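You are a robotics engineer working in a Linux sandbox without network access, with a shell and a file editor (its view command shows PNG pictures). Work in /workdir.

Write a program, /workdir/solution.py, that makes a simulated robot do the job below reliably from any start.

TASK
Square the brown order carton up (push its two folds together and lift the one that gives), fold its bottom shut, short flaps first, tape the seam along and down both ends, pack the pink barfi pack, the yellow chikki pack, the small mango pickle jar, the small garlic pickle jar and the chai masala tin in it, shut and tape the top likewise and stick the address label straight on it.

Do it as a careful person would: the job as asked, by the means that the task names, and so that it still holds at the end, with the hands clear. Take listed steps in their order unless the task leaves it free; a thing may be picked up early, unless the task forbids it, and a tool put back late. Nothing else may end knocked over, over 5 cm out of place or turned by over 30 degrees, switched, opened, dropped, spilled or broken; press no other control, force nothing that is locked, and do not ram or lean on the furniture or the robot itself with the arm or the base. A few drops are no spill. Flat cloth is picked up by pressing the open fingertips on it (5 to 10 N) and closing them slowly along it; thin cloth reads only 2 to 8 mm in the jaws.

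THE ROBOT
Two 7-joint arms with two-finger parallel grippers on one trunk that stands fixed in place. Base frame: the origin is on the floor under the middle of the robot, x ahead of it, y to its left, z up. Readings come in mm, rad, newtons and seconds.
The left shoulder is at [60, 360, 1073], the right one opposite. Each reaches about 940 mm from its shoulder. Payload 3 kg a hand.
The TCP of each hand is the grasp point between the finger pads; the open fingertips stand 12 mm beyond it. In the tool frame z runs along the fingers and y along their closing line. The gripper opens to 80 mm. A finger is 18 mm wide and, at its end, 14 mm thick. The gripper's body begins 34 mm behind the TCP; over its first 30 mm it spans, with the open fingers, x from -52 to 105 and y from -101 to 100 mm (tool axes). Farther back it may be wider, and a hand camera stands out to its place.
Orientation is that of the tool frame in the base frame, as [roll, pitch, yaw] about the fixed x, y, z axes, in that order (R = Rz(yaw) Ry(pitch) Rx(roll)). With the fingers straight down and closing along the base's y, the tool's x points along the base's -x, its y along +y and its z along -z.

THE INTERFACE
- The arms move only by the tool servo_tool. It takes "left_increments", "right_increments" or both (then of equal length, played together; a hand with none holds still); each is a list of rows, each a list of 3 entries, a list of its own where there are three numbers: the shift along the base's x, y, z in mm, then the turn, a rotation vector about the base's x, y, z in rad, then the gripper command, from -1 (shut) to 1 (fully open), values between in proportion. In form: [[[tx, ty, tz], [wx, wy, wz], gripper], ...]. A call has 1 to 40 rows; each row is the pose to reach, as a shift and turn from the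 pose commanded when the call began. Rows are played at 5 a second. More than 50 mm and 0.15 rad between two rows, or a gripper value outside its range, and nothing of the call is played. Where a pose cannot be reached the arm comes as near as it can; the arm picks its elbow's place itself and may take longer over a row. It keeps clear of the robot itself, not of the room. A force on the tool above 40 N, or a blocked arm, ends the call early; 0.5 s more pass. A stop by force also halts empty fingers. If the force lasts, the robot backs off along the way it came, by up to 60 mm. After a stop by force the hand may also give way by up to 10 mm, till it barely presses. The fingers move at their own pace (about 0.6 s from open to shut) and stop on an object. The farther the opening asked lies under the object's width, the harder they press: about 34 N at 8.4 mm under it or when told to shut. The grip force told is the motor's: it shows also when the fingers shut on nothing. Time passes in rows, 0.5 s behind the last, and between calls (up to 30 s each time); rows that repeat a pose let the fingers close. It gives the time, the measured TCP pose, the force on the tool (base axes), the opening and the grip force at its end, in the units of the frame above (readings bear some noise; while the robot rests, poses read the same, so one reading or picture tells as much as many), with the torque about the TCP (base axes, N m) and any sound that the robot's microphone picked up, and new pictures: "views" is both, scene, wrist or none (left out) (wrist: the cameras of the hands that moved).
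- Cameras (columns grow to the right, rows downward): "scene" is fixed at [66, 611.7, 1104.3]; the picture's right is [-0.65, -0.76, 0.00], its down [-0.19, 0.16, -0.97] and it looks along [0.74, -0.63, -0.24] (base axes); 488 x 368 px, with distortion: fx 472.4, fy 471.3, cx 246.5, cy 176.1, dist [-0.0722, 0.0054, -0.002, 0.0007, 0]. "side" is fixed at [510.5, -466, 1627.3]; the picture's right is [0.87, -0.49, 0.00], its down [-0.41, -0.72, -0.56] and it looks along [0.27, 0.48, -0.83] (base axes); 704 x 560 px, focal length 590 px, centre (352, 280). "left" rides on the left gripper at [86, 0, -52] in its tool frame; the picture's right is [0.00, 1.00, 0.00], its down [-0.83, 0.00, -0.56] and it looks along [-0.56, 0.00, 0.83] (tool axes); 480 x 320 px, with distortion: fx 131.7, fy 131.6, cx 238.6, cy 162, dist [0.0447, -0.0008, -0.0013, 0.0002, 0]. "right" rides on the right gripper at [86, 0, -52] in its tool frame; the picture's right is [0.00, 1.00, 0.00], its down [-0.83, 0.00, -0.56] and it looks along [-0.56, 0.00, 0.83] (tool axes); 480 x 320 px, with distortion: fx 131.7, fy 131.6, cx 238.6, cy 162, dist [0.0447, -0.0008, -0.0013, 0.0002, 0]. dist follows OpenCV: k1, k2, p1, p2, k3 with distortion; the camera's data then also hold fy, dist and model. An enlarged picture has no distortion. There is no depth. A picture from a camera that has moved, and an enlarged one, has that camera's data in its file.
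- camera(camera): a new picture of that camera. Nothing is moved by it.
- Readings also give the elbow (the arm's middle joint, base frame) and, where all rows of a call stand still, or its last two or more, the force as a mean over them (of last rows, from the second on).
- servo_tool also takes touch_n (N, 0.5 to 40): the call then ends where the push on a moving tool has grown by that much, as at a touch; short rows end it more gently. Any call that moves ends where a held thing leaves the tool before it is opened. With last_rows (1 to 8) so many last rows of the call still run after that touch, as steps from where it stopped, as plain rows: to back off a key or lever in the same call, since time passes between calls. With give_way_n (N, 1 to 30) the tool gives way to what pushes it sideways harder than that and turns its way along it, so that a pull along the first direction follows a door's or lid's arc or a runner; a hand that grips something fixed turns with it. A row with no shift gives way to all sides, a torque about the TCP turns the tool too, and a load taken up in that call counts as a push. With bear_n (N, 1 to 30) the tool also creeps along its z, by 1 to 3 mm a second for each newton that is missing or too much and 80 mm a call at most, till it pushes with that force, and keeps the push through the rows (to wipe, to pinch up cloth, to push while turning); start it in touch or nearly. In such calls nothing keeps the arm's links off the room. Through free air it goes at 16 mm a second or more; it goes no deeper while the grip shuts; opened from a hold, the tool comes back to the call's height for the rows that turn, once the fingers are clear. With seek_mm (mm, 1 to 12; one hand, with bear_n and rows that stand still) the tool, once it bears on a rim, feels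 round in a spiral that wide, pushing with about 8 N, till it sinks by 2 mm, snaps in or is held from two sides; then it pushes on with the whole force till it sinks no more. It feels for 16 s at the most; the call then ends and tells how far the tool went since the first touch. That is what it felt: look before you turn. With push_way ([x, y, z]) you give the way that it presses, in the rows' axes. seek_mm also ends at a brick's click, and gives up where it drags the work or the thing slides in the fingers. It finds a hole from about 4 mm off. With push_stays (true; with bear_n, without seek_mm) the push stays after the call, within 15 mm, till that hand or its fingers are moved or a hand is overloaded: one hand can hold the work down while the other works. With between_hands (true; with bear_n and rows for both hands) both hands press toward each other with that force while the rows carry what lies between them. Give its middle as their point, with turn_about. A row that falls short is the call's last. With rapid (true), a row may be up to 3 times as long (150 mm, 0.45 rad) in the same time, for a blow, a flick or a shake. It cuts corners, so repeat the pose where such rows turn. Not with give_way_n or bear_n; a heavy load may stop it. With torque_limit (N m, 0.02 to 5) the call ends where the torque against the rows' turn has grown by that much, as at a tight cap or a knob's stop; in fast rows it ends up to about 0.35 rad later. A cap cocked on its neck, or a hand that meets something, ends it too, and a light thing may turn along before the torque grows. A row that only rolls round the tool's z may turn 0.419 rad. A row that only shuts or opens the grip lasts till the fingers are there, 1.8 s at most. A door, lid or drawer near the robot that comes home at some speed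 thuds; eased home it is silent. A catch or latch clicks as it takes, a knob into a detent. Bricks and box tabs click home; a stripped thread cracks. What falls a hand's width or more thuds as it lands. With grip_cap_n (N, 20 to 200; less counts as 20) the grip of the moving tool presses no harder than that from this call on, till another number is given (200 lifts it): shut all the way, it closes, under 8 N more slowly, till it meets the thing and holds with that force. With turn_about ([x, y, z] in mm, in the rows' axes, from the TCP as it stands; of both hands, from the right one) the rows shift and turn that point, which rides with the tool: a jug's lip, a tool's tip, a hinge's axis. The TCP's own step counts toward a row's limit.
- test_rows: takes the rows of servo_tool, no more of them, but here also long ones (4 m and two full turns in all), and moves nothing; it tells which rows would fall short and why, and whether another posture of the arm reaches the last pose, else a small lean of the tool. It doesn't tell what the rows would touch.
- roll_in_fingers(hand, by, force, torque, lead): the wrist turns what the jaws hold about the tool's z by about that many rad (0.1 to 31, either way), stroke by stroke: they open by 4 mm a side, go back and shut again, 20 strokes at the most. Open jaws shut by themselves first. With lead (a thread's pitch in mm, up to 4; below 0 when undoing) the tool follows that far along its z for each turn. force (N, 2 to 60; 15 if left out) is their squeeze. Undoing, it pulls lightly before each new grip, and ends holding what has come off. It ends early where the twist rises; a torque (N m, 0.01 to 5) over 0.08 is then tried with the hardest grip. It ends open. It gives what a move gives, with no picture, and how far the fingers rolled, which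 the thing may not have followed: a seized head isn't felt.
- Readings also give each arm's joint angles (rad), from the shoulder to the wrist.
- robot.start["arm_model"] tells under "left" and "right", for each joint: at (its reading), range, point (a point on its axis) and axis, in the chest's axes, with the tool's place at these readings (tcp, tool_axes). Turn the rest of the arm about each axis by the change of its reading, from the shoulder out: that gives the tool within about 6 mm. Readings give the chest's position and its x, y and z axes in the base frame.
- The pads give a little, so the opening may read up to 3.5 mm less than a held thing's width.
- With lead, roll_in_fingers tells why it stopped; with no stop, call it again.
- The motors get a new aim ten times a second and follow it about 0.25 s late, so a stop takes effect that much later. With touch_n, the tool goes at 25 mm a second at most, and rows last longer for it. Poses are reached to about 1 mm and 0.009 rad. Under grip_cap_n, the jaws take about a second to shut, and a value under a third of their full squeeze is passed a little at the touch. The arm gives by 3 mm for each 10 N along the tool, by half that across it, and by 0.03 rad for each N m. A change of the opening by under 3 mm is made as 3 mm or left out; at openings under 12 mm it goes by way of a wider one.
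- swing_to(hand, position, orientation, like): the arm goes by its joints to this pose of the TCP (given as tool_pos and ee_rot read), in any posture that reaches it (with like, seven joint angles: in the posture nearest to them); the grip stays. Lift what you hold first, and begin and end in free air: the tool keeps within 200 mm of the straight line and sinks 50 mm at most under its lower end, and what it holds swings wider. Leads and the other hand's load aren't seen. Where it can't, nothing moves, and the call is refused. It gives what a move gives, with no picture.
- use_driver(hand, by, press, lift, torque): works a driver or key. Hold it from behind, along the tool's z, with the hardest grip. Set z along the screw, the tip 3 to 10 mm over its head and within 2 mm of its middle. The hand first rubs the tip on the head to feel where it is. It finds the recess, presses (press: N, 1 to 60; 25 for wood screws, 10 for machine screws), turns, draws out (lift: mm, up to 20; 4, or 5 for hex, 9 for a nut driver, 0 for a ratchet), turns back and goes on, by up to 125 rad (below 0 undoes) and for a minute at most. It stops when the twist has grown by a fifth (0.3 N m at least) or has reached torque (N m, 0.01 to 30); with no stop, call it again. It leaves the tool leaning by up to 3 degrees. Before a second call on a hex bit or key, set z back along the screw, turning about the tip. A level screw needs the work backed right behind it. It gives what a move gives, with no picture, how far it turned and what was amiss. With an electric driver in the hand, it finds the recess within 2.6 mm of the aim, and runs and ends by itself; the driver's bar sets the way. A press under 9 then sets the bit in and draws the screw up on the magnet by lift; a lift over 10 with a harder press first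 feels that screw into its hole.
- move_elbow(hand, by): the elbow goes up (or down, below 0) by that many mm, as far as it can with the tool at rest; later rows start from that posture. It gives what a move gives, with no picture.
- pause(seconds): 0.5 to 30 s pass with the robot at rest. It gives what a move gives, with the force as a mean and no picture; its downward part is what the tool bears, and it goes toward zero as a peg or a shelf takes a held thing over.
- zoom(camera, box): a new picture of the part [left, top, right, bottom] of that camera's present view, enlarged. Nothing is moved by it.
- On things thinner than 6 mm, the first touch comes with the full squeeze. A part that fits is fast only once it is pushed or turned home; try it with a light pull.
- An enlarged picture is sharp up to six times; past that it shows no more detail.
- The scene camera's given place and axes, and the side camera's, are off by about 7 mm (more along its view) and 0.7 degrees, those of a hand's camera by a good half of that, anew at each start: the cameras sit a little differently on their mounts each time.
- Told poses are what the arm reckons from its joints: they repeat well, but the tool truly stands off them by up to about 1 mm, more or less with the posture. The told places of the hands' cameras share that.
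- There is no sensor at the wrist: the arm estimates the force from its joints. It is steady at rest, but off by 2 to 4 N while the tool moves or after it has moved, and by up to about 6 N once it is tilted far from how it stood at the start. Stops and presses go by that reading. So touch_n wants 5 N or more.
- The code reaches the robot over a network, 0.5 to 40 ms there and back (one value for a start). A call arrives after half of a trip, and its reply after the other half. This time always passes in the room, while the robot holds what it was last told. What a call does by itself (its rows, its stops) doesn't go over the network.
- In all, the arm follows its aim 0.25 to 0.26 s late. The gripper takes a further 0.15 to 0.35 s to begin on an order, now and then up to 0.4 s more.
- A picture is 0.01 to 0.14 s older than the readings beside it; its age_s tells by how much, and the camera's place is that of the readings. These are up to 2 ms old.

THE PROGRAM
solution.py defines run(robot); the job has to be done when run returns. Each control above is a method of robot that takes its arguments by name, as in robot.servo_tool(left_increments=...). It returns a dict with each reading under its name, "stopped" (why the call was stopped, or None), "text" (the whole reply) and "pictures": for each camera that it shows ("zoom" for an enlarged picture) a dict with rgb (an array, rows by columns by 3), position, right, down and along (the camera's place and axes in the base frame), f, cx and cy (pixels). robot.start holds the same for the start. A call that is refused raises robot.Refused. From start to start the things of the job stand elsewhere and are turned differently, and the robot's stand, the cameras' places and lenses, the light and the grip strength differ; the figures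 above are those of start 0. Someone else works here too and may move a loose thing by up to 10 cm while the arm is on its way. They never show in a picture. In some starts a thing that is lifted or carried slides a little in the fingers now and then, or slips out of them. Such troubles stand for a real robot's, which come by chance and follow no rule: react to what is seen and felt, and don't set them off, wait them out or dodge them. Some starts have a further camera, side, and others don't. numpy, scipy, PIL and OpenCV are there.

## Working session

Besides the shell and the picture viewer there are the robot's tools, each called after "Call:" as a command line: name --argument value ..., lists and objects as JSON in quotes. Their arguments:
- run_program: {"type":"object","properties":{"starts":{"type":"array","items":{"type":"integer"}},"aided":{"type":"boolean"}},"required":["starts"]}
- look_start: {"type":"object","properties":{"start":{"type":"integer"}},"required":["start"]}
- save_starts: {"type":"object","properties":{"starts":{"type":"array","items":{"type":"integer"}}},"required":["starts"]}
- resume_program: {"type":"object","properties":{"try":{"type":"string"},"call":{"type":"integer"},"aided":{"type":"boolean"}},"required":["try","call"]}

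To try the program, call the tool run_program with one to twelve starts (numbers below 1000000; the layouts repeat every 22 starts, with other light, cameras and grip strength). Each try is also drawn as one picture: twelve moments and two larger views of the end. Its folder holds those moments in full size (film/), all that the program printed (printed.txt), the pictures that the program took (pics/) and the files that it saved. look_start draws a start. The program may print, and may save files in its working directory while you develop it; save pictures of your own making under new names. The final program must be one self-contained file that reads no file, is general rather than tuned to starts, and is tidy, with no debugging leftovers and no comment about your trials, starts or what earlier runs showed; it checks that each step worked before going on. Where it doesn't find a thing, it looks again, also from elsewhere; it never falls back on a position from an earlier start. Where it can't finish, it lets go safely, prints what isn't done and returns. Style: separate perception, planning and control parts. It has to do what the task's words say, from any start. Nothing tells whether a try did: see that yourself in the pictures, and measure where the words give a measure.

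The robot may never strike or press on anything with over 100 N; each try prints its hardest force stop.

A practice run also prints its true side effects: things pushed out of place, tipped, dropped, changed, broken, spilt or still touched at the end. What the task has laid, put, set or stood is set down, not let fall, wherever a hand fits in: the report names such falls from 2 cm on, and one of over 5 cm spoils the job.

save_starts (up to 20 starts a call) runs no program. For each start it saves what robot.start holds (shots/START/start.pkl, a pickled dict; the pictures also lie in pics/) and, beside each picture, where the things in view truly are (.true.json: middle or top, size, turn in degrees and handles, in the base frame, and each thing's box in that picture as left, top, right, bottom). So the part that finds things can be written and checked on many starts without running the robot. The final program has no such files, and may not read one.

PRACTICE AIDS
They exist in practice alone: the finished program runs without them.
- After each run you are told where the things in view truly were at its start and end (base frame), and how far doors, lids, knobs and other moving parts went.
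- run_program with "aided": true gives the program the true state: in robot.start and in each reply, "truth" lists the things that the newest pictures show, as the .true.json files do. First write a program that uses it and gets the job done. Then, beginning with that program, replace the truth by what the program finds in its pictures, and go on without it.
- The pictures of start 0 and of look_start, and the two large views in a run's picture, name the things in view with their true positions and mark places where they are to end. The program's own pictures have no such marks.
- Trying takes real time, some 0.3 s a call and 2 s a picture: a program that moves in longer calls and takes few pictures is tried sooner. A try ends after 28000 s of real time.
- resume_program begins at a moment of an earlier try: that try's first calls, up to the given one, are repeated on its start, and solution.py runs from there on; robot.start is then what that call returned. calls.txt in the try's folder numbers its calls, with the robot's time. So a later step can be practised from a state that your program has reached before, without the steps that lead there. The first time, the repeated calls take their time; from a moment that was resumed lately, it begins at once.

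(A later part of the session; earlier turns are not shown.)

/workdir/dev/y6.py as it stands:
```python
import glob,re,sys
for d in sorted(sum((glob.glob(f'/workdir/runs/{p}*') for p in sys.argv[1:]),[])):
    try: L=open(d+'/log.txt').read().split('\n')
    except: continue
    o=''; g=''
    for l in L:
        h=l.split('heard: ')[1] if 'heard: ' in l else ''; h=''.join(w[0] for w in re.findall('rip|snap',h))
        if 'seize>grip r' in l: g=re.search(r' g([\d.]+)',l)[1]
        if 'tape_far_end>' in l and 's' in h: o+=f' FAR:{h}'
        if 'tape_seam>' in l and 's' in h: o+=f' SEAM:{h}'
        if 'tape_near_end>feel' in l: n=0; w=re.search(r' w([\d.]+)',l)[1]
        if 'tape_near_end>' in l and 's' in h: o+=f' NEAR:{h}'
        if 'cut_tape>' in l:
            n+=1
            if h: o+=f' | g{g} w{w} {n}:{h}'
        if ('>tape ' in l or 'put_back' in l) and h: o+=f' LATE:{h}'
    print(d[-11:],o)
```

```bash
cd /workdir; cat src/f_job.py
```

```text
# ======================================================================= the job

LOW = TABLE + 250                   # goods are carried this high, just over the upright carton's flaps
ATTEMPTS = 7


class Job:
    """The steps of the job. Each ends with a check, and can be begun again after trouble."""

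    def __init__(self, robot):
        self.arms = Arms(robot)
        self.goods, self.gun, self.label = job_things()
        self.carton = None
        self.packing = []           # the goods that are still to be packed, each with its slot
        self.held = {}              # by hand: the thing that it has taken, and the pose that puts it back
        self.strays = set()         # things that may be in or on the carton already
        self.gun_home = None
        self.tape_laid = False      # on the seam in hand, and not yet checked
        self.surveys = 0

    def steps(self):
        return [("find the things", self.survey), ("square the carton up", self.square_up),
                ("stand it on its top", self.stand_up), ("fold the bottom's short flaps", self.fold_short_flaps),
                ("turn it to the work place", self.swing_round), ("fold the bottom's long flaps", self.fold_long_flaps),
                ("tape the bottom", self.tape), ("put the tape gun back", self.return_gun),
                ("tip it on its end", self.tip_on_end), ("stand it upright", self.tip_upright),
                *[("pack the goods", self.pack_next)] * len(self.goods),
                ("fold the top's short flaps", self.fold_short_flaps), ("fold the top's long flaps", self.fold_long_flaps),
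                ("tape the top", self.tape), ("put the tape gun back", self.return_gun),
                ("stick the label on", self.stick_label), ("smooth the label", self.smooth_label),
                ("bring the hands clear", lambda: self.arms.rest(*HANDS))]

    def attempt(self, name, step):
        """Does a step, and after trouble sorts things out and begins it again. Returns whether it was done."""
        before = self.carton
        for again in range(ATTEMPTS):
            try:
                if again:
                    self.let_go()
                    self.look_afresh(before)
                step()
                return True
            except (Trouble, self.arms.robot.Refused) as trouble:
                print(f"Trouble in trying to {name}: {trouble}")
        return False

    def let_go(self):
        """Puts back what the hands still hold, while the carton may yet be held down, and brings both clear."""
        arms = self.arms
        arms.wait(1)
        arms.take_as_aim(HANDS)
        arms.adrift.update(HANDS)
        for hand, (thing, _) in list(self.held.items()):
            if arms.width(hand) < 8:
                del self.held[hand]
                thing.place = Place(*arms.pose(hand).point[:2], thing.place.yaw)
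                self.strays.add(thing)
            else:
                with contextlib.suppress(Trouble):
                    arms.lift([hand], CLEAR, step=15)
                self.put_back(hand)
        for hand in HANDS:
            if arms.aim[hand].point[2] < CLEAR - 10:
                with contextlib.suppress(Trouble):
                    arms.grip(hand, min(80, arms.width(hand) + 10))
                    arms.go(hand, arms.aim[hand].shifted(-15 * arms.aim[hand].axes[:, 2]), step=8)
        for hand in HANDS:
            with contextlib.suppress(Trouble):
                arms.lift([hand], CLEAR, step=15)
            try:
                arms.rest(hand)
            except Trouble:
                if arms.aim[hand].point[2] < LOW:
                    raise
                arms.unwind(hand)

    def put_back(self, hand):
        thing, pose = self.held[hand]
        if thing is self.gun:
            self.arms.go(hand, Pose(vec(650, -400, 1100), pose.axes), step=30)
        self.set_down(hand, pose, 220)

    def set_down(self, hand, pose, height):
        """Brings what a hand holds from that height down to a pose, or till it stands, and lets go of it."""
        arms = self.arms
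        way = [over(hand, pose, pose.point[2] + height, share) for share in (1, 0.5)] + [pose.raised(22)]
        arms.go(hand, *(point.opened(0) for point in way), step=25)
        self.release(hand, pose)
        arms.go(hand, arms.aim[hand].raised(70), step=20)

    def release(self, hand, pose):
        """The last bit of the way down is felt, as the thing may have slid in the fingers."""
        self.arms.go(hand, pose.opened(0), step=4, hold=1, touch_n=10)
        self.arms.grip(hand, pose.width)
        del self.held[hand]

    def things(self, but=None):
        """What stands on the table besides the carton."""
        standing = [thing for thing, _ in self.packing] + [self.gun, self.label, feeder_under(self.label)]
        return [thing for thing in standing if thing is not but]

    def obstacles(self, but=None):
        return self.things(but) + [as_thing(self.carton, self.carton.place)]

    def survey(self):
        views = []
        self.surveys += 1
        for station in survey_stations(30 * (self.surveys - 1)):
            self.arms.play([station], hold=2)
            views += [self.arms.view(hand) for hand in HANDS]
        self.carton = calibrate(views, [self.arms.cameras[hand] for hand in HANDS])
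        if self.carton is None:
            raise Trouble("the flat carton isn't to be seen")
        areas = [(thing, Place(760, 280, 0), (230, 190, 84)) for thing in self.goods]
        areas += [(self.gun, Place(780, -470, 0), (180, 180, 40)), (self.label, Place(850, -280, 0), (180, 180, 45))]
        for thing, around, spans in areas:
            thing.place = find_thing(views, thing, around, spans)
            if thing.place is None:
                raise Trouble(f"the {thing.name} isn't to be seen")
        self.packing = plan_packing(self.goods)

    def look(self, hands=HANDS, **expected):
        """Measures the carton, which is expected to have changed as given, and returns the views."""
        self.carton, views = replace(self.carton, **expected), []
        for station in carton_views(self.carton):
            self.arms.travel({hand: station[hand] for hand in hands}, hold=2)
            views += [self.arms.view(hand) for hand in hands]
            found = find_carton(views, self.carton)
            if found:
                self.carton = found
                return views
        raise Trouble("the carton isn't as expected")

    def look_afresh(self, before):
        """Measures the carton after trouble, when it may be as it was before the step or as it was to become."""
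        views = []
        for station in carton_views(self.carton) if self.carton else ():
            self.arms.travel(station, hold=2)
            views += [self.arms.view(hand) for hand in HANDS]
            found = find_carton_among(views, [self.carton, before or self.carton])
            if found:
                self.carton = found
                return
        if views:
            raise Trouble("the carton isn't to be made out")

    def views_of(self, thing, hand, missed, fallen=False):
        views = []
        for pose in thing_views(hand, thing, self.obstacles(but=thing), missed, fallen):
            self.arms.travel({hand: pose}, LOW, hold=2)
            views.append(self.arms.view(hand))
        return views

    def locate(self, thing, hand):
        """Measures a thing from close by; follows it if it was moved, and looks from higher if it isn't there."""
        missed = 0
        for _ in range(5):
            views, span = self.views_of(thing, hand, missed), 120 + 50 * missed
            place = find_thing(views, thing, thing.place, (span, span, min(48 + 36 * missed, 180)))
            moved = place is None or place.off(thing.place) > 25
            thing.place = place or thing.place
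            if not moved:
                return
            missed += place is None
        raise Trouble(f"the {thing.name} isn't to be seen")

    def approach(self, thing, hand, pose, height):
        """Brings a hand to a pose close to a thing, and makes sure that the thing hasn't been moved meanwhile."""
        place = thing.place
        self.arms.travel({hand: pose}, height, hold=2)
        found = find_thing([self.arms.view(hand)], thing, place, (36, 36, 12))
        if found is None or found.off(place) > 8:
            self.locate(thing, hand)
            if thing.place.off(place) > 5:
                raise Trouble(f"the {thing.name} has been moved")
            self.arms.travel({hand: pose}, height)

    def approach_carton(self, station):
        place = self.carton.place
        self.arms.travel(station, hold=2)
        found = find_carton([self.arms.view(hand) for hand in HANDS], self.carton)
        if found is None or found.place.off(place) > 8:
            self.look()
            if self.carton.place.off(place) > 5:
                raise Trouble("the carton has been moved")
            self.arms.travel(station)

    def descend(self, hand, pose):
        if self.arms.go(hand, pose, step=5, hold=1, touch_n=14):
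            raise Trouble("the fingers landed on something")

    def seize(self, thing, hand, pose):
        """Shuts the fingers on a thing, which the pose puts back."""
        width = self.arms.grip(hand, 0)
        if abs(width - np.ptp(thing.shape[0][:, 1])) > 5:
            raise Trouble(f"the {thing.name} isn't in the hand")
        self.held[hand] = thing, pose

    def drag(self, target, height):
        """Slides the flat or the shut carton to a place, with the fingertips pressed on it."""
        arms, start = self.arms, self.carton.place
        axes = DOWN if self.carton.stance is LYING else CAMERA_RIGHT
        arms.rest("left")
        arms.travel({"right": start.pose((0, 0, height + 30), axes, 80, TIPS)})
        arms.go("right", start.pose((0, 0, height + 1), axes, about=TIPS), step=6)
        arms.bear("right", 20, *(place.pose((0, 0, height), axes, about=TIPS) for place in drag_way(start, target)))
        self.look(place=target)

    def square_up(self):
        arms = self.arms
        if abs(self.carton.skew - 90) <= 8:
            return
        place, slide = plan_squaring(self.carton, self.things(), may_drag=self.carton.skew < 10)
        if place is not self.carton.place:
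            self.drag(place, 2 * BOARD)
            place, slide = plan_squaring(self.carton, self.things(), may_drag=False)
        base, start = base_of(self.carton), np.clip(self.carton.skew, 2, 75)
        slid, left = base.shifted(0, -slide), base.axes[:, 1]
        self.approach_carton({hand: pose.raised(60) for hand, pose in folds_pushed(base, start, 24).items()})
        arms.play([{hand: pose.raised(8) for hand, pose in folds_pushed(base, start, 24).items()}], step=15, hold=1)
        arms.play([folds_pushed(base, start, 18)], step=2.5)
        arms.play([folds_pushed(base, start)], step=3, hold=2)
        middle = max(40, start)
        arms.play([folds_pushed(base, angle) for angle in np.linspace(start, middle, 9)], step=8, hold=2)
        arms.play([folds_pushed(slid, angle) for angle in np.linspace(middle, 78, 9)], step=8, hold=2)
        arms.play([{**folds_pushed(slid, angle), "right": wall_pushed(slid, angle, below)}
                   for angle, below in ((83, 12), (90, 14))], step=6)
        # The right hand holds the carton square while the left one goes to its upper wall.
        arms.go("right", wall_pushed(slid, 90, 45), step=6)
        arms.go("right", wall_pushed(slid, 90, 59), step=3)
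        arms.bear("right", 15, push_stays=True)
        low = arms.aim["left"]
        arms.go("left", low.shifted(15 * left + 8 * Z), low.shifted(20 * left + 80 * Z),
                replace(low.shifted(20 * left + 200 * Z), axes=slid.axes @ CAMERA_LEFT),
                upper_wall_led(slid, 90, 22), step=25)
        arms.go("left", upper_wall_led(slid, 90), step=4, hold=2)
        arms.go("right", *(arms.aim["right"].shifted(-out * left + up * Z) for out, up in ((10, 10), (100, 60))), step=20)
        # The folds spring back, so they are taken past square and kept there a while.
        arms.go("left", *(upper_wall_led(slid, angle) for angle in (95, 100, 110, 120, 126, 131)), step=10, hold=2)
        arms.wait(30)
        arms.go("left", *(upper_wall_led(slid, angle) for angle in (126, 120, 110, 100, 90)),
                upper_wall_led(slid, 90, 22), step=10)
        self.look(place=slid, skew=89)
        if abs(self.carton.skew - 90) > 8:
            raise Trouble("the carton doesn't stay square")

    def quarter_turn(self, target, grip, **turned):
        """Takes the carton between both hands and tips it a quarter turn, away from the robot."""
        arms, carton = self.arms, self.carton

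        def station(*args):
            return clamp(carton, target, grip, *args)

        def squeeze():
            return (arms.force("left") - arms.force("right")) @ carton.place.axes[:, 1] / 2

        arms.travel(station(0, 24, 70))
        arms.play([station(0, 18, 10), station(0, 14, 0)], step=15, hold=2)
        loose = squeeze()
        arms.play([station(0)], step=3, hold=2)
        if squeeze() - loose < 5:
            raise Trouble("the hands didn't get hold of the carton")
        self.carton = replace(carton, **turned)
        arms.play([station(share, 0, 12) for share in np.linspace(0, 1, 10)], step=12, turn=5, hold=1)
        arms.play([station(1)], step=3, hold=1)
        arms.play([station(1, 14, 0), station(1, 18, 10), station(1, 24, 70)], step=10)
        self.look()

    def stand_up(self):
        if self.carton.stance is LYING:
            self.square_up()
            target = plan_standing(self.carton, self.things())
            self.quarter_turn(target, STAND_GRIP, place=target.shifted(yaw=-90), stance=STANDING)

    def tip_on_end(self):
        if self.carton.stance is STANDING:
            target = self.carton.place.toward(plan_work_place(True, self.things()), 0.5)
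            self.quarter_turn(target, FLIP_GRIPS[0], place=target, stance=ON_END)

    def tip_upright(self):
        if self.carton.stance is ON_END:
            target = plan_work_place(True, self.things())
            self.quarter_turn(target, FLIP_GRIPS[1], place=target, stance=STANDING, upper=np.zeros(4), lower=90)

    def lead_flap(self, hand, pose_at, side, end):
        """Sets the fingertips on a flap's edge and leads it round to an angle."""
        start = self.carton.upper[side] if side in (FAR, NEAR) else min(self.carton.upper[side], 0) - 1
        self.arms.travel({hand: pose_at(self.carton, side, start).raised(25)})
        self.arms.go(hand, pose_at(self.carton, side, start), step=4, hold=2)
        self.arms.go(hand, *(pose_at(self.carton, side, angle) for angle in range(0, end + 1, 5) if angle > start), step=8)

    def fold_short_flaps(self):
        """They spring back, so each is pressed well into the carton for a while."""
        for side, hand, idle in ((FAR, "right", "left"), (NEAR, "left", "right")):
< truncated lines 297-423 >
...     if plan_gun_rest(gun, gun.place, self.obstacles(but=gun)) is not gun.place:
            self.shift_gun(rest)
        self.approach(gun, "right", gun_grasp(gun.place, 8).raised(70), LOW)
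        self.descend("right", gun_grasp(gun.place, 8))
        arms.grip("right", 27)
        arms.go("right", gun_grasp(gun.place, SNUG + 5, width=27), step=3, hold=2)
        self.seize(gun, "right", gun_grasp(rest, SNUG + 5))
        arms.lift(["right"], TABLE + 277, step=20)

    def roll(self, *spots, step=5):
        """Leads the gun's roller through spots: along the seam, over the top, and the gun's angle."""
        self.arms.go("right", *(taping(self.carton, *spot) for spot in spots), step=step, hold=1)

    def feel(self, spots, normal, level):
        """Steps the roller through spots till it is pushed back that hard along a normal; returns the last spot."""
        pushes = []
        for spot in spots:
            self.arms.go("right", taping(self.carton, *spot), step=4, hold=2)
            pushes.append(self.arms.push_at("right", ROLLER, self.carton.place.axes @ normal))
            if pushes[-1] - pushes[0] >= level:
                break
        if pushes[-1] - pushes[0] < level / 2:
            raise Trouble("the tape gun met nothing")
        return spot

    def tape_far_end(self):
        arms, carton = self.arms, self.carton
        low = tape_ends(carton)[0]
        arms.go("right", taping(carton, 150, 60, 85).shifted(-150 * carton.place.axes[:, 1]), step=30)
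        arms.go("right", taping(carton, 150, 40, 85), taping(carton, 146, low, 70), step=25)
        arms.heard = ""
        felt = self.feel([(x, low, 70) for x in (146, *range(141, 112, -3))], X, 5.8)[0]
        for x in (felt - 2, felt - 5, felt - 8):
            self.roll((x, low, 70), (x, -10, 70))
            if "rip" in arms.heard:
                break
            self.roll((146, -10, 70), (146, low, 70), step=10)
        else:
            raise Trouble("the tape didn't take on the far end")
        self.roll((x + 3, -4, 70), (133, 4, 72), (131, 12, 75), (123, 15, 80), (116, 20, 85))

    def tape_seam(self):
        """The left hand makes way for the gun, and holds the carton again before the roller's push can tip it."""
        z = self.feel([(116, z, 85) for z in (17, *np.arange(12.5, -8, -1.5))], Z, 7.5)[1]
        self.roll((35, z, 85), step=8)
        self.release_seam()
        self.roll((0, z - 1.5, 115), (-50, z - 2, 117), step=8)
        pressing = self.carton.place.pose((30, 60, self.carton.top + 4), rot(X, -25) @ CAMERA_LEFT, 80, TIPS)
        self.arms.go("left", pressing.shifted(self.carton.place.axes @ (0, 140, 85)), pressing.raised(35), step=25)
        self.hold_down(pressing)
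        self.roll((-115, z - 2.5, 120), step=8)

    def release_seam(self):
        """The left hand leaves the carton to the side."""
        held, left = self.arms.aim["left"], self.carton.place.axes[:, 1]
        self.arms.go("left", held.raised(25), held.shifted(60 * left + 55 * Z), held.shifted(200 * left + 95 * Z), step=20)
        self.arms.lift(["left"], 0)

    def tape_near_end(self):
        arms = self.arms
        self.roll((-122, 8, 130), (-131, 7, 140), (-137, 0, 155), (-141, -12, 168))
        x = self.feel([(x, -12, 168) for x in (-139, *np.arange(-135, -105, 1.5))], -X, 3.5)[0]
        _, low, cut = tape_ends(self.carton)
        arms.heard = ""
        self.roll((x + 2, -12, 168), (x + 2, low, 168))
        if "rip" not in arms.heard:
            raise Trouble("the tape didn't run down the near end")
        self.cut_tape(x, cut)
        self.roll((-165, cut, 140), (-175, -35, 145), step=10)

    def cut_tape(self, x, low):
        """With the roller pressed on the near end, the gun is tipped till its blade meets the tape."""
        self.arms.heard = ""
        self.roll((x + 6, low, 150))
        for (depth, z, angle), short in itertools.product(((8, -54, 131), (11, -51, 129.5), (13, -45, 126.5)), (10, 4, 2, 0)):
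            self.roll((x + depth, max(z, low), angle + short))
            if "snap" in self.arms.heard:
                return
        raise Trouble("the tape wasn't cut")

    def pack_next(self):
        arms, (thing, slot) = self.arms, self.packing[0]
        arms.rest(*HANDS)
        if thing not in self.strays or not self.is_inside(thing):
            self.take(thing, slot.lean)
            self.set_in(thing, slot)
        elif slot.takes(self.carton, thing):
            self.take_again(thing, slot)
        self.look()
        arms.rest("right")
        if not self.is_inside(thing):
            raise Trouble(f"the {thing.name} isn't in the carton")
        del self.packing[0]

    def is_inside(self, thing):
        """Looks into the carton for one of the goods, from up to three spots, and notes how it lies there."""
        middle = self.carton.place
        for x, back, height in ((0, 0, 370), (-60, 30, 350), (50, -30, 350)):
            self.arms.travel({"left": looking(middle.world(x * X), middle.yaw - 90, back, height)}, hold=2)
            view = self.arms.view("left")
            for lie in lies(thing):
                place = find_packed(view, lie, self.carton)
                if place:
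                    thing.shape, thing.place = lie.shape, place
                    return True
        return False

    def take(self, thing, lean):
        """Picks one of the goods up, leaning as its slot asks; where it can't be taken so, it is first moved."""
        others = self.obstacles(but=thing)
        if thing in self.strays:
            self.stand_right(thing)
        self.locate(thing, "left")
        grasp = plan_grasp(thing, others, (lean, *PITCHES))
        if grasp[2] != lean:
            self.move(thing, grasp, 0, lambda at: [grasping(thing, at, 0 if lean else -180, lean).raised(up) for up in (0, 60)])
            self.locate(thing, "left")
            grasp = plan_grasp(thing, others, (lean,))
        self.pick(thing, grasping(thing, *grasp))

    def move(self, thing, grasp, yaw, next_poses):
        """Sets one of the goods down, turned to a yaw, at a place where the hand has room for its next poses."""
        others = self.obstacles(but=thing)
        place = plan_stopover(thing, others, yaw, lambda at: [grasping(thing, at, *grasp[1:]), *next_poses(at)])
        if place is not thing.place:
            self.pick(thing, grasping(thing, *grasp))
            self.set_down("left", grasping(thing, place, *grasp[1:]), 60)
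            thing.place = place

    def make_out(self, thing):
        """Finds one of the goods that has fallen, however it lies. Returns whether it is the right way up."""
        missed = 0
        for _ in range(5):
            views = self.views_of(thing, "left", missed, fallen=True)
            found, before = find_fallen(views, thing, 180 + 60 * missed), thing.place
            missed += found is None
            if found:
                thing.shape, thing.place = found.shape, replace(found.place, yaw=wrap(found.place.yaw, 180))
                if np.linalg.norm(found.place.xy - before.xy) < 30:
                    return not thing.is_tipped and all(print_is_up(view, thing) for view in views[:2])
        raise Trouble(f"the {thing.name} isn't to be seen")

    def stand_right(self, thing):
        """Gets one of the goods that fell beside the carton free, and the right way up."""
        x, y, _ = self.carton.place.local(thing.place.world(0 * Z))
        thing.place = replace(self.carton.place.shifted(x, max(y, 135)), yaw=thing.place.yaw)
        for _ in range(7):
            upright, others = self.make_out(thing), self.obstacles(but=thing)
            try:
                grasp = plan_grasp(thing, others, PITCHES)
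            except Trouble:
                self.pull_free(thing)
                continue
            if upright:
                self.strays.remove(thing)
                return
            self.move(thing, grasp, 45, lambda place: tumbling(thing, place))
            self.tumble(thing)
        raise Trouble(f"the {thing.name} can't be stood up")

    def pull_free(self, thing):
        arms, (start, end) = self.arms, plan_pull(thing, self.obstacles(but=thing))
        arms.travel({"left": start.raised(30)}, LOW)
        arms.go("left", start.raised(-6), step=3, hold=1, touch_n=8)
        drawn = arms.aim["left"].shifted(end.point - start.point)
        arms.go("left", drawn, step=6, hold=1)
        arms.go("left", drawn.raised(40), step=15)
        thing.place = Place(*(thing.place.xy + (end.point - start.point)[:2]), thing.place.yaw)

    def tumble(self, thing):
        arms, (start, *way, end) = self.arms, tumbling(thing, thing.place)
        arms.travel({"left": start.raised(60)}, LOW)
        self.descend("left", start)
        self.seize(thing, "left", start)
        arms.go("left", *(pose.opened(0) for pose in way), step=15, turn=6)
        self.release("left", end)
        arms.go("left", arms.aim["left"].raised(60), step=15)

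    def pick(self, thing, pose):
        self.approach(thing, "left", pose.raised(60), TABLE + 130)
        self.descend("left", pose)
        self.seize(thing, "left", pose)
        self.arms.go("left", pose.raised(60).opened(0), step=20)

    def take_again(self, thing, slot):
        """One of the goods that fell into its slot is lifted and set down properly."""
        arms, carton = self.arms, self.carton
        x, z = np.clip(carton.place.local(thing.place.world(0 * Z))[0], -17, 17), slot.height(thing)
        way = slot.way_in(carton)
        arms.travel({"left": way[0].opened(80)}, LOW)
        arms.go("left", *way[1:], slot.pose(carton, x, z + 40), step=12)
        self.descend("left", slot.pose(carton, x, z + BOARD))
        free = plan_stopover(thing, self.obstacles(but=thing), 0, lambda at: [grasping(thing, at, -180)])
        self.seize(thing, "left", grasping(thing, free, -180))
        arms.go("left", slot.pose(carton, x, z + 22), way[-1], step=10)
        self.lower_in(thing, slot)

    def set_in(self, thing, slot):
        """It comes in over the middle of the left wall, where the hand can get at it again if it falls."""
        way = slot.way_in(self.carton)
        self.arms.travel({"left": way[0].shifted((150 - slot.y) * self.carton.place.axes[:, 1])}, LOW, step=30)
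        self.arms.go("left", way[0], step=30)
        self.arms.go("left", *way[1:], step=12)
        self.lower_in(thing, slot)

    def lower_in(self, thing, slot):
        arms, carton, z = self.arms, self.carton, slot.height(thing)
        arms.go("left", slot.pose(carton, slot.x, z + 20), step=12)
        self.strays.add(thing)
        self.release("left", slot.pose(carton, slot.x, z, thing.size[1] + 12))
        if slot.x:
            self.push_to_end(thing, slot, z)
        arms.go("left", slot.pose(carton, 0, 100), slot.way_in(carton)[0], step=20)

    def push_to_end(self, thing, slot, z):
        """The shut fingers get behind the thing and push it on; where the hand fills the carton, they open."""
        arms, carton, way = self.arms, self.carton, np.sign(slot.x)
        arms.go("left", slot.pose(carton, slot.x, z + 24), step=10)
        arms.grip("left", 0)
        slot = replace(slot, lean=6 * (slot.side < 0))      # keeps the forearm off the right flap
        arms.go("left", *(slot.pose(carton, -28 * way, z + up, roll=12 * way) for up in (24, 11)), step=8, hold=1)
        arms.go("left", slot.pose(carton, -17 * way, z + 8), slot.pose(carton, -10 * way, z), slot.pose(carton, slot.x, z),
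                step=6, hold=1)
        widest = 2 * (HALF_LONG - thing.size[1] - 2 - abs(slot.x) - 14)
        arms.go("left", *(slot.pose(carton, slot.x, z, width) for width in np.linspace(12, widest, 6)), hold=2)
        arms.go("left", slot.pose(carton, slot.x / 2, z + 5, 30), step=6)

    def stick_label(self):
        arms = self.arms
        if self.label in self.strays and find_label(self.look(), self.label, self.carton):
            return
        target = plan_labelling(self.carton, self.label, self.things(but=self.label))
        if target is not self.carton.place:
            self.drag(target, self.carton.top)
        arms.rest("left")
        self.take_label()
        self.lay_label()
        self.label_place()

    def take_label(self):
        """The lower finger bends the label's free end up till it lies along the fingers; then it is peeled off."""
        arms, label = self.arms, self.label
        self.locate(label, "right")
        self.approach(label, "right", label_grasp(label, -10, 28, -30), CLEAR)
        arms.go("right", label_grasp(label, -10, 28), step=6, hold=1)
        arms.go("right", *(label_grasp(label, *state) for state in ((0, 28), (10, 24), (20, 18), (29, 12))), step=3, hold=2)
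        if arms.grip("right", 0) > 3:
            raise Trouble("the label isn't flat between the fingers")
        self.strays.add(label)
        held, along = arms.aim["right"], label.place.axes[:, 0]
        arms.go("right", held.shifted(10 * Z - 10 * along), held.shifted(65 * Z - 20 * along), step=5)

    def label_place(self):
        place = find_label(self.look(), self.label, self.carton)
        if place is None:
            raise Trouble("the label isn't on the carton")
        return place

    def lay_label(self):
        """The label's free end comes down first, and the rest is laid after it."""
        def at(x, z, pitch, width=None):
            return label_held(self.carton.place, (x, LABEL_ASIDE, self.carton.top + z), pitch, width)

        self.arms.travel({"right": at(0, 130, 45)}, TABLE + 260, step=20, turn=5)
        self.arms.go("right", at(2, 86, 45), at(0, 75, 45), at(-15, 55, 47), at(-30, 30, 50), at(-34, 20, 60),
                     at(-37, 16, 62), step=5, turn=4, hold=2)
        self.arms.grip("right", 12)
        self.arms.go("right", at(-52, 16, 62), at(-77, 16, 62), step=4)
        self.arms.go("right", at(-87, 100, 62), step=15)

    def smooth_label(self):
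        """The fingertips press it on all over, from its middle outward."""
        arms, place = self.arms, self.label_place()
        spots = [place.pose((0, y, self.carton.top), CAMERA_RIGHT, width, TIPS)
                 for width in (0, 26, 52, 80) for y in (9, -9, -27, 27)]
        arms.rest("left")
        arms.travel({"right": spots[0].raised(15)}, TABLE + 200)
        for spot in spots:
            arms.go("right", spot.raised(10), step=7, hold=2)
            arms.go("right", spot.raised(-4), step=4, hold=2, touch_n=25)
            arms.go("right", spot.raised(10), step=7)
        if abs(self.label_place().yaw - self.carton.place.yaw) > 5:
            raise Trouble("the label isn't straight")


def run(robot):
    job = Job(robot)
    steps = job.steps()
    for index, (name, step) in enumerate(steps):
        if not job.attempt(name, step):
            print("Not done: " + "; ".join(dict.fromkeys(name for name, _ in steps[index:])))
            with contextlib.suppress(Trouble, robot.Refused):
                job.let_go()
            return
```

```bash
cd /workdir; cat src/e_ctrl.py; tail -30 runs/109_start47/log.txt | cut -c1-250; cat runs/109_start47/printed.txt | tail -20 | cut -c1-250
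```

```text
# ======================================================================= control

CLEAR = TABLE + 320                 # a hand this high passes over everything


def lean_and_yaw(hand, axes):
    """An orientation as the lean of the fingers (rad, about x and y) and a yaw within the wrist's range."""
    axis = np.cross(-Z, axes[:, 2])
    lean = axis * np.arctan2(np.linalg.norm(axis), -axes[2, 2]) / max(np.linalg.norm(axis), 1e-9)
    upright = Rotation.from_rotvec(-lean).as_matrix() @ axes @ DOWN.T
    middle = -75 if hand == "left" else 35
    return np.r_[lean[:2], middle + wrap(np.degrees(np.arctan2(upright[1, 0], upright[0, 0])) - middle)]


def turning(hand, start, end):
    """The orientation at each share of a turn that the wrist can make, and the angle that it covers."""
    direct = turn_between(start, end)
    first, last = lean_and_yaw(hand, start), lean_and_yaw(hand, end)

    def at(share):
        if np.linalg.norm(direct) < 0.5:
            return Rotation.from_rotvec(share * direct).as_matrix() @ start
        values = first + share * (last - first)
        return Rotation.from_rotvec(values * (1, 1, 0)).as_matrix() @ rot(Z, values[2]) @ DOWN

    return at, 10 * np.degrees(max(np.linalg.norm(turn_between(at(k / 10), at(k / 10 + 0.1))) for k in range(10)))


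class Arms:
    """Moves the hands through poses in the base frame, and takes their pictures."""

    def __init__(self, robot):
        self.robot, self.reply = robot, robot.start
        self.aim = {hand: self.pose(hand) for hand in HANDS}
        self.adrift = set()         # hands whose commanded pose is only roughly known
        self.cameras = {hand: Camera() for hand in HANDS}
        self.heard = ""

    def pose(self, hand):
        return Pose(vec(*self.reply[hand + "_tool_pos"]),
                    Rotation.from_euler("xyz", self.reply[hand + "_ee_rot"]).as_matrix(), self.width(hand))

    def width(self, hand):
        return self.reply[hand + "_width"]

    def force(self, hand):
        return vec(*self.reply[hand + "_force"])

    def torque(self, hand):
        return vec(*self.reply[hand + "_wrist_torque"])

    def view(self, hand):
        return View(self.robot.camera(camera=hand)["pictures"][hand], self.cameras[hand])

    def wait(self, seconds):
        self.reply = self.robot.pause(seconds=seconds)

    def rows(self, stations, step, turn):
        """The stations with as many more between them as the steps ask for."""
        rows, last = [], self.aim
        for station in stations:
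            turns = {hand: turning(hand, last[hand].axes, pose.axes) for hand, pose in station.items()}
            count = max(1, *(int(np.ceil(max(np.linalg.norm(pose.point - last[hand].point) / step, turns[hand][1] / turn) - 1e-6))
                             for hand, pose in station.items()))
            rows += [{hand: Pose(last[hand].point + share * (pose.point - last[hand].point), turns[hand][0](share),
                                 last[hand].width if pose.width is None else pose.width)
                      for hand, pose in station.items()} for share in np.arange(1, count + 1) / count]
            last = rows[-1]
        return rows

    def play(self, stations, step=40, turn=8, hold=0, **options):
        """Goes through stations. Returns whether a touch that was asked for ended the move."""
        rows = self.rows(stations, step, turn)
        rows += rows[-1:] * hold
        for first in range(0, len(rows), 40):
            batch = rows[first:first + 40]
            increments = {hand + "_increments": [[(row[hand].point - self.aim[hand].point).tolist(),
                                                  turn_between(self.aim[hand].axes, row[hand].axes).tolist(),
                                                  float(np.clip(row[hand].width / 40 - 1, -1, 1))] for row in batch]
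                          for hand in batch[0]}
            self.reply = self.robot.servo_tool(**increments, **options)
            self.aim.update(batch[-1])
            self.heard += "".join(line for line in self.reply["text"].splitlines() if line.startswith("heard"))
            stopped, short = self.reply["stopped"], "out of reach" in self.reply["text"]
            missed = short and any(np.linalg.norm(self.pose(hand).point - self.aim[hand].point) > 8 for hand in batch[0])
            if stopped or missed or "bear_n" in options:
                self.adrift.update(batch[0])
                self.take_as_aim(batch[0])
            if stopped and "as was asked" in stopped:
                return True
            if stopped or missed:
                raise Trouble(stopped or "a pose is out of reach")
        return False

    def take_as_aim(self, hands):
        for hand in hands:
            self.aim[hand] = self.pose(hand).opened(self.aim[hand].width)

    def go(self, hand, *poses, **options):
        return self.play([{hand: pose} for pose in poses], **options)

    def grip(self, hand, width, **options):
        self.go(hand, self.aim[hand].opened(width), hold=4, **options)
        return self.width(hand)

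    def lift(self, hands, height, step=40):
        """Raises hands into free air, where their commanded poses can be read off again."""
        lost = self.adrift & set(hands)
        if lost or any(self.aim[hand].point[2] < height - 1 for hand in hands):
            self.play([{hand: over(hand, self.aim[hand], height, share) for hand in hands} for share in (0.5, 1)],
                      step, hold=2 * bool(lost))
        self.take_as_aim(lost)
        self.adrift -= lost

    def travel(self, station, height=CLEAR, **options):
        """Goes up, across and down to a station."""
        self.lift(station, height)
        self.play([*({hand: over(hand, pose, height, share) for hand, pose in station.items()} for share in (1, 0.5)), station],
                  **options)

    def rest(self, *hands):
        """Takes hands to their resting poses, and their arms back to the usual posture."""
        self.travel({hand: REST[hand] for hand in hands})
        for hand in hands:
            if np.abs(self.reply[hand + "_joint angles"] - POSTURE[hand]).max() > 0.35:
                self.unwind(hand)

    def unwind(self, hand):
        pose = REST[hand]
        self.reply = self.robot.swing_to(hand=hand, position=pose.point.tolist(), like=POSTURE[hand].tolist(),
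                                         orientation=Rotation.from_matrix(pose.axes).as_euler("xyz").tolist())
        self.take_as_aim([hand])

    def bear(self, hand, force, *poses, **options):
        """Presses down with a force, through poses if any are given."""
        self.go(hand, self.aim[hand], hold=6, bear_n=force, push_way=[0, 0, -1], **options)
        if poses:
            level = self.aim[hand].point[2]
            self.go(hand, *(pose.raised(level - pose.point[2]) for pose in poses),
                    step=8, turn=2, hold=1, bear_n=force, push_way=[0, 0, -1])

    def push_at(self, hand, point, normal):
        """The push along a normal on a point of the tool, from the force and the torque together."""
        lever = np.cross(self.aim[hand].axes @ point, normal) / 1000
        return (self.force(hand) @ normal + 75 * self.torque(hand) @ lever) / (1 + 75 * lever @ lever)
!! a pose is out of reach
#388 t834 let_go>wait l[ 555.7 -160.3 1059.8] F[1.7 0.9 1.1] w10.0 r[ 519.9 -379.5 1079.8] F[-0.4 -0.2 -0.4] w39.9 
#389 t836 let_go>lift l[ 555.7 -160.3 1059.8] F[1.7 1.  1. ] w10.0 
#390 t839 rest>travel l[ 519.2  301.1 1080.1] F[ 1.1  1.4 -0.2] w10.0 
#391 t840 let_go>lift r[ 519.7 -379.5 1079.8] F[-1.3 -0.2 -0.2] w39.9 
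#392 t841 rest>travel r[ 520.1 -380.5 1079.8] F[-0.8 -0.4 -0.2] w39.9 
#393 t844 look_afresh>travel l[ 627.4   64.7 1111.8] F[2.6 0.3 0.8] w10.0 r[ 680.6 -193.  1111.6] F[-1.4 -0.3  0.6] w39.9 
  find_carton  -> (660.0,-62.9,-24.4) skew88.6 [2.8 2.1 1.5 1.1] |  | pics [394, 395] 0.5s
  find_carton  -> (660.2,-63.0,-24.5) skew88.7 [-0.4  2.1  1.4  0.9] |  | pics [394, 395] 0.5s
  find_carton_among  -> (660.0,-62.9,-24.4) skew88.6 [2.8 2.1 1.5 1.1] |  | pics [394, 395] 1.0s
== 13 pack the goods #395 t844
#396 t847 rest>travel l[ 519.4  300.3 1080.1] F[1.2 1.1 0.1] w10.0 r[ 520.4 -380.7 1079.4] F[-2.6 -0.2  0.3] w39.9 
#397 t851 is_inside>travel l[ 632.  -123.3 1035.6] F[1.6 2.2 0.4] w10.0 
  find_packed chikki pack [90. 50. 30.](858.7,191.9,-6.0) -> None |  | pics [398] 0.0s
  find_packed chikki pack [30. 50. 90.](858.7,191.9,-6.0) -> None |  | pics [398] 0.0s
  find_packed chikki pack [90. 30. 50.](858.7,191.9,-6.0) -> None |  | pics [398] 0.0s
#399 t852 travel>lift l[ 611.3 -123.5 1060.3] F[1.7 1.2 0.7] w10.0 
#400 t854 is_inside>travel l[ 587.4  -76.6 1020.8] F[0.4 1.  0.9] w10.0 
  find_packed chikki pack [90. 50. 30.](858.7,191.9,-6.0) -> None |  | pics [401] 0.0s
  find_packed chikki pack [30. 50. 90.](858.7,191.9,-6.0) -> None |  | pics [401] 0.0s
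  find_packed chikki pack [90. 30. 50.](858.7,191.9,-6.0) -> None |  | pics [401] 0.0s
#402 t855 travel>lift l[ 586.4  -76.6 1060. ] F[1.8 1.8 0.8] w10.0 
#403 t856 is_inside>travel l[ 555.9 -157.5 1060.6] F[ 1.2  1.3 -0.1] w10.0 left hand out of reach, approached as far as the arm can: row 3 (row 3: the arm would meet the other arm; short by 7.0 mm and 0.017 rad)
!! a pose is out of reach
#404 t858 let_go>wait l[ 555.7 -157.7 1060.6] F[ 1.2  1.2 -0.1] w10.0 r[ 520.1 -380.2 1079.8] F[-2.1  0.3  0. ] w39.9 
#405 t860 let_go>lift l[ 554.7 -159.1 1060.6] F[0.9 1.7 0.6] w10.0 
#406 t863 rest>travel l[ 520.   299.8 1079.8] F[1.4 0.9 0.6] w10.0 
#407 t865 let_go>lift r[ 520.  -380.3 1080.2] F[-1.8  0.  -0.5] w39.9 
#408 t866 rest>travel r[ 520.  -380.3 1080.2] F[-1.9 -0.2 -0.6] w39.9 
== end #408 t866
Trouble in trying to pack the goods: stopped in row 3 (left hand): the held thing left the tool; the commanded pose is now the measured one
Trouble in trying to pack the goods: a pose is out of reach
Trouble in trying to pack the goods: a pose is out of reach
Trouble in trying to pack the goods: a pose is out of reach
Trouble in trying to pack the goods: a pose is out of reach
Trouble in trying to pack the goods: a pose is out of reach
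Trouble in trying to pack the goods: a pose is out of reach
Not done: pack the goods; fold the top's short flaps; fold the top's long flaps; tape the top; put the tape gun back; stick the label on; smooth the label; bring the hands clear
```

```bash
cd /workdir; sed -n 295,425p src/f_job.py; grep -n "def looking" -A14 src/d_plan.py; grep -n "def within_reach" -A16 src/d_plan.py; grep -n "^def find_packed" -A32 src/c_find.py
```

```text
        """They spring back, so each is pressed well into the carton for a while."""
        for side, hand, idle in ((FAR, "right", "left"), (NEAR, "left", "right")):
            if self.carton.upper[side] < 45:
                self.arms.rest(idle)
                self.lead_flap(hand, on_short_flap, side, 120)
                self.arms.wait(20)
                self.arms.go(hand, self.arms.aim[hand].raised(90), step=15)
                self.look(upper=self.carton.with_flap(side, 70).upper)
        if min(self.carton.upper[[FAR, NEAR]]) < 45:
            raise Trouble("a short flap doesn't stay down")

    def swing_round(self):
        """Draws the carton by a long flap to where its seam can be taped."""
        arms, carton = self.arms, self.carton
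        target = plan_work_place(False, self.things())
        arms.rest("left")
        arms.travel({"right": pinching(carton, carton.place).raised(45).opened(32)})
        arms.go("right", pinching(carton, carton.place), step=12, hold=1)
        arms.grip("right", 0)
        arms.go("right", *(pinching(carton, carton.place.toward(target, share)).raised(1) for share in np.linspace(0, 1, 10)),
                step=10, turn=4.5, hold=2)
        arms.go("right", pinching(carton, target), step=3, hold=1)
        arms.grip("right", 32)
        self.look(place=target)
        if self.carton.place.off(target) > 18:
            raise Trouble("the carton didn't follow")

    def fold_long_flaps(self):
        arms = self.arms
        if self.carton.upper[LEFT] < 30:
            holding = self.carton.place.pose((0, -52, self.carton.rim + 0.5), CAMERA_RIGHT, 80, TIPS)
            arms.rest("left")
            arms.travel({"right": holding.raised(63)}, step=25)
            arms.go("right", holding, step=6, hold=1)
            self.lead_flap("left", on_long_flap, LEFT, 60)
            arms.go("right", *(holding.shifted(self.carton.place.axes @ (0, -out, up)) for out, up in ((0, 38), (14, 55), (20, 118))),
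                    step=15)
            self.finish_long_flap("left", LEFT)
        if self.carton.upper[RIGHT] < 30:
            arms.rest("left")
            self.lead_flap("right", on_long_flap, RIGHT, 60)
            self.finish_long_flap("right", RIGHT)
        if min(self.carton.upper[[LEFT, RIGHT]]) < 30:
            raise Trouble("a long flap doesn't stay over the short ones")

    def finish_long_flap(self, hand, side):
        self.arms.go(hand, *(on_long_flap(self.carton, side, angle) for angle in (70, 80, 90)), step=8)
        self.arms.wait(10)
        self.arms.go(hand, *(on_long_flap(self.carton, side, angle) for angle in (70, 50, 40)),
                     on_long_flap(self.carton, side, 35).raised(40), step=15)
        self.look(upper=np.maximum(self.carton.with_flap(side, 48).upper, (85, -90, 85, -90)))

    def hold_down(self, pose):
        """The left hand presses the long flaps shut, and stays."""
        self.arms.go("left", pose.raised(2), step=8)
        self.arms.bear("left", 25, push_stays=True)

    def tape(self):
        arms = self.arms
        if not self.tape_laid:
            pressing = self.carton.place.pose((-80, 0, self.carton.top), DOWN, 80, TIPS)
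            arms.rest("right")
            arms.travel({"left": pressing.raised(80)})
            self.hold_down(pressing)
            self.look(["right"], upper=np.full(4, 90.0))
            self.carton.upper[:] = 90
            self.take_gun()
            self.tape_far_end()
            self.tape_seam()
            self.tape_near_end()
            self.tape_laid = True
            self.release_seam()
            arms.go("right", taping(self.carton, -170, 60, 130), taping(self.carton, -100, 100, 130), step=25)
            self.put_back("right")
        self.look()
        self.tape_laid = False
        if min(self.carton.upper[[LEFT, RIGHT]]) < 80:
            raise Trouble("the tape doesn't hold the seam")

    def locate_gun(self):
        """A gun that has fallen on its other side is turned over again."""
        try:
            self.locate(self.gun, "right")
        except Trouble:
            self.turn_over(overturned(self.gun))
            self.locate(self.gun, "right")

    def turn_over(self, gun):
        arms = self.arms
        self.locate(gun, "right")
        grasp, free = gun_grasp(gun.place, BUTT, 30), Place(645, -520, 90)
        way = somersault(free)
        arms.travel({"right": grasp.raised(70)}, LOW)
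        self.descend("right", grasp)
        self.seize(self.gun, "right", grasp)
        arms.lift(["right"], CLEAR, step=20)
        arms.go("right", *way[:-1], step=15, turn=5)
        self.release("right", way[-1].opened(52))
        arms.go("right", arms.aim["right"].raised(70), step=20)
        self.gun.place = free

    def shift_gun(self, target):
        """Moves the gun just over the table; leaning, the hand reaches farther than it does for taping."""
        arms, gun = self.arms, self.gun
        start, *way, end = plan_gun_shift(gun, target, self.obstacles(but=gun))
        arms.travel({"right": start.raised(70)}, LOW)
        self.descend("right", start)
        self.seize(gun, "right", start)
        arms.go("right", *way, step=8, turn=3)
        self.release("right", end)
        arms.go("right", arms.aim["right"].raised(70), step=20)
        gun.place = target
        self.locate(gun, "right")

    def return_gun(self):
        self.locate_gun()
        if self.gun.place.off(self.gun_home) > 25:
            self.arms.rest("left")
            self.shift_gun(self.gun_home)
        if self.gun.place.off(self.gun_home) > 25:
            raise Trouble("the tape gun isn't in its place")

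    def take_gun(self):
        """The fingers slide up to the roll, which keeps the gun from twisting out of them on the far end."""
        arms, gun = self.arms, self.gun
        self.locate_gun()
        self.gun_home = self.gun_home or gun.place
        rest = plan_gun_rest(gun, self.gun_home, self.obstacles(but=gun))
        if plan_gun_rest(gun, gun.place, self.obstacles(but=gun)) is not gun.place:
            self.shift_gun(rest)
        self.approach(gun, "right", gun_grasp(gun.place, 8).raised(70), LOW)
108:def looking(target, heading, back, height):
109-    """The pose from which the camera sees a target along a heading, from so far back and so high over it."""
110-    place = Place(target[0], target[1], heading)
111-    pitch = np.degrees(np.arctan2(back, height)) - 17
112-    return place.pose((-back, 0, target[2] - TABLE + height), rot(Y, -pitch) @ DOWN, about=LENS)
113-
114-
115-def survey_stations(higher):
116-    """Views of the whole table from both hands."""
117-    spots = (((600, 280, 320, 0), (600, -60, 290, 0)), ((690, 300, 320, -90), (700, -60, 220, 170)),
118-             ((680, 120, 260, -90), (690, -230, 260, 90)), ((700, -20, 220, -180), (650, -400, 310, 0)),
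119-             ((600, 0, 290, 0), (790, -330, 310, 0)))
120-    return [{hand: TABLE_TOP.pose(spot[:3], rot(Z, spot[3]) @ DOWN).raised(higher) for hand, spot in zip(HANDS, pair)}
121-            for pair in spots]
122-
69:def within_reach(hand, pose, spare=20):
70-    """The pose, drawn back toward the robot as far as the arm needs."""
71-    while reach_to_spare(hand, pose) < spare:
72-        pose = pose.shifted(-5 * X)
73-    return pose
74-
75-
76-def over(hand, pose, height, share=1):
77-    """The pose raised by a share of the way to a height, and drawn back if the arm needs that."""
78-    rise = share * (height - pose.point[2])
79-    return within_reach(hand, pose.raised(rise), 5) if rise > 0 else pose
80-
81-
82-def room(stations, things):
83-    """The least that is to spare at these stations, in reach or to the things."""
84-    poses = [entry for station in stations for entry in station.items()]
85-    return min(min(reach_to_spare(*entry) for entry in poses) + 5,
92:def find_packed(view, thing, carton):
93-    """The place of one of the goods on the carton's floor, or None. Its colour is told from that of the card round it."""
94-    walls = view.project(carton.place.world(border(HALF_LONG, HALF_WIDE, 50, 9)))
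95-    inside = cv2.fillConvexPoly(np.zeros(view.light.shape, np.float32), cv2.convexHull(walls.astype(np.int32)), 1)
96-    card = unit(np.median(view.tint[inside > 0], axis=0))
97-    along, across = view.tint @ card, view.tint @ (-card[1], card[0])
98-    hue, (low, high) = np.degrees(np.arctan2(across, along)), HUE_FROM_CARD[thing.colour]
99-    bright = view.light + np.maximum(view.tint[..., 0], 0)
100-    bright -= np.median(bright[inside > 0])
101-    unlike = ramp(np.hypot(across, np.maximum(along - 0.62, 0)), 0.06, 0.11) * ramp(bright, -1, -0.8)
102-    unlike = np.maximum(unlike, ramp(bright, 0.5, 0.7))
103-    vivid = ramp(np.hypot(along, across) / COLOURS[thing.colour][1][0], 0.6, 0.75)
104-    view.maps[thing.colour] = (inside * unlike * vivid * (hue > low) * (hue < high)).astype(np.float32)
105-    lifted = replace(thing, shape=[part + 2 * BOARD * Z for part in thing.shape])
106-    place, score = search([view], marks_of(lifted), carton.place.shifted(yaw=90), (126, 108, 0 if thing.is_round else 84), 9, 12)
107-    return place if score > 0.6 else None
108-
109-
110-def find_label(views, label, carton):
111-    """The place of the label on the shut carton's top, or None."""
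112-    lying = replace(label, shape=[part + (carton.top - part[:, 2].max()) * Z for part in label.shape])
113-    return find_thing(views, lying, carton.place, (72, 72, 24))
114-
115-
116-def carton_marks(carton):
117-    """Points spread over the carton's panels, in its place's frame."""
118-    corners = carton.place.local(np.array(carton.parts())).reshape(-1, 2, 2, 2, 3).mean(axis=2)
119-    shares = np.array([(1 - s, s) for s in (0.06, 0.5, 0.94)])
120-    points = np.einsum("ia,jb,pabk->pijk", shares, shares, corners).reshape(-1, 3)
121-    return [("card", points, 1.0), ("table", points, -0.5)]
122-
123-
124-def calibrate(views, cameras):
```

```bash
cd /workdir/dev; python3 y6.py 106 109; grep -n "!!" ../runs/109_start46/log.txt; cat ../runs/109_start46/printed.txt
```

```text
106_start33  | g35.7 w22.0 4:s | g35.8 w22.0 4:s
106_start34  | g25.1 w22.0 3:s FAR:srsr | g24.9 w21.8 4:s
106_start35  | g29.3 w22.0 3:s | g28.9 w22.0 1:srsrsrsr LATE:s
106_start36  | g36.6 w21.9 4:s | g37.2 w21.9 4:s
106_start37  | g32.8 w22.0 3:s
106_start38  | g28.1 w21.9 3:s | g28.3 w21.9 3:s
106_start39  | g43.6 w21.9 4:s | g43.3 w21.9 4:s
106_start40  | g20.9 w22.1 3:s | g21.0 w22.1 1:sr LATE:s
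106_start41  | g41.2 w22.0 4:s | g40.9 w22.0 4:s
109_start44  | g32.0 w21.9 4:s NEAR:rsr | g32.1 w21.9 1:sr LATE:s
109_start45  | g25.8 w22.0 3:s NEAR:rsr | g26.1 w22.0 1:sr LATE:s
109_start46  SEAM:srr LATE:s | g24.5 w22.0 3:s NEAR:rsr | g23.9 w22.0 2:sr LATE:s
109_start47  | g28.7 w21.9 4:s
109_start48  | g34.6 w22.0 4:s | g33.3 w22.0 1:srsr LATE:s
109_start49  | g28.5 w21.9 3:s NEAR:rrsr | g28.0 w21.9 1:sr LATE:s
109_start50  | g36.2 w21.8 4:s NEAR:rsr | g35.8 w21.8 1:sr LATE:s
109_start51  | g37.0 w21.8 4:s NEAR:rsr | g37.3 w21.8 1:sr LATE:s
173:!! the tape didn't run down the near end
Trouble in trying to tape the bottom: the tape didn't run down the near end
```

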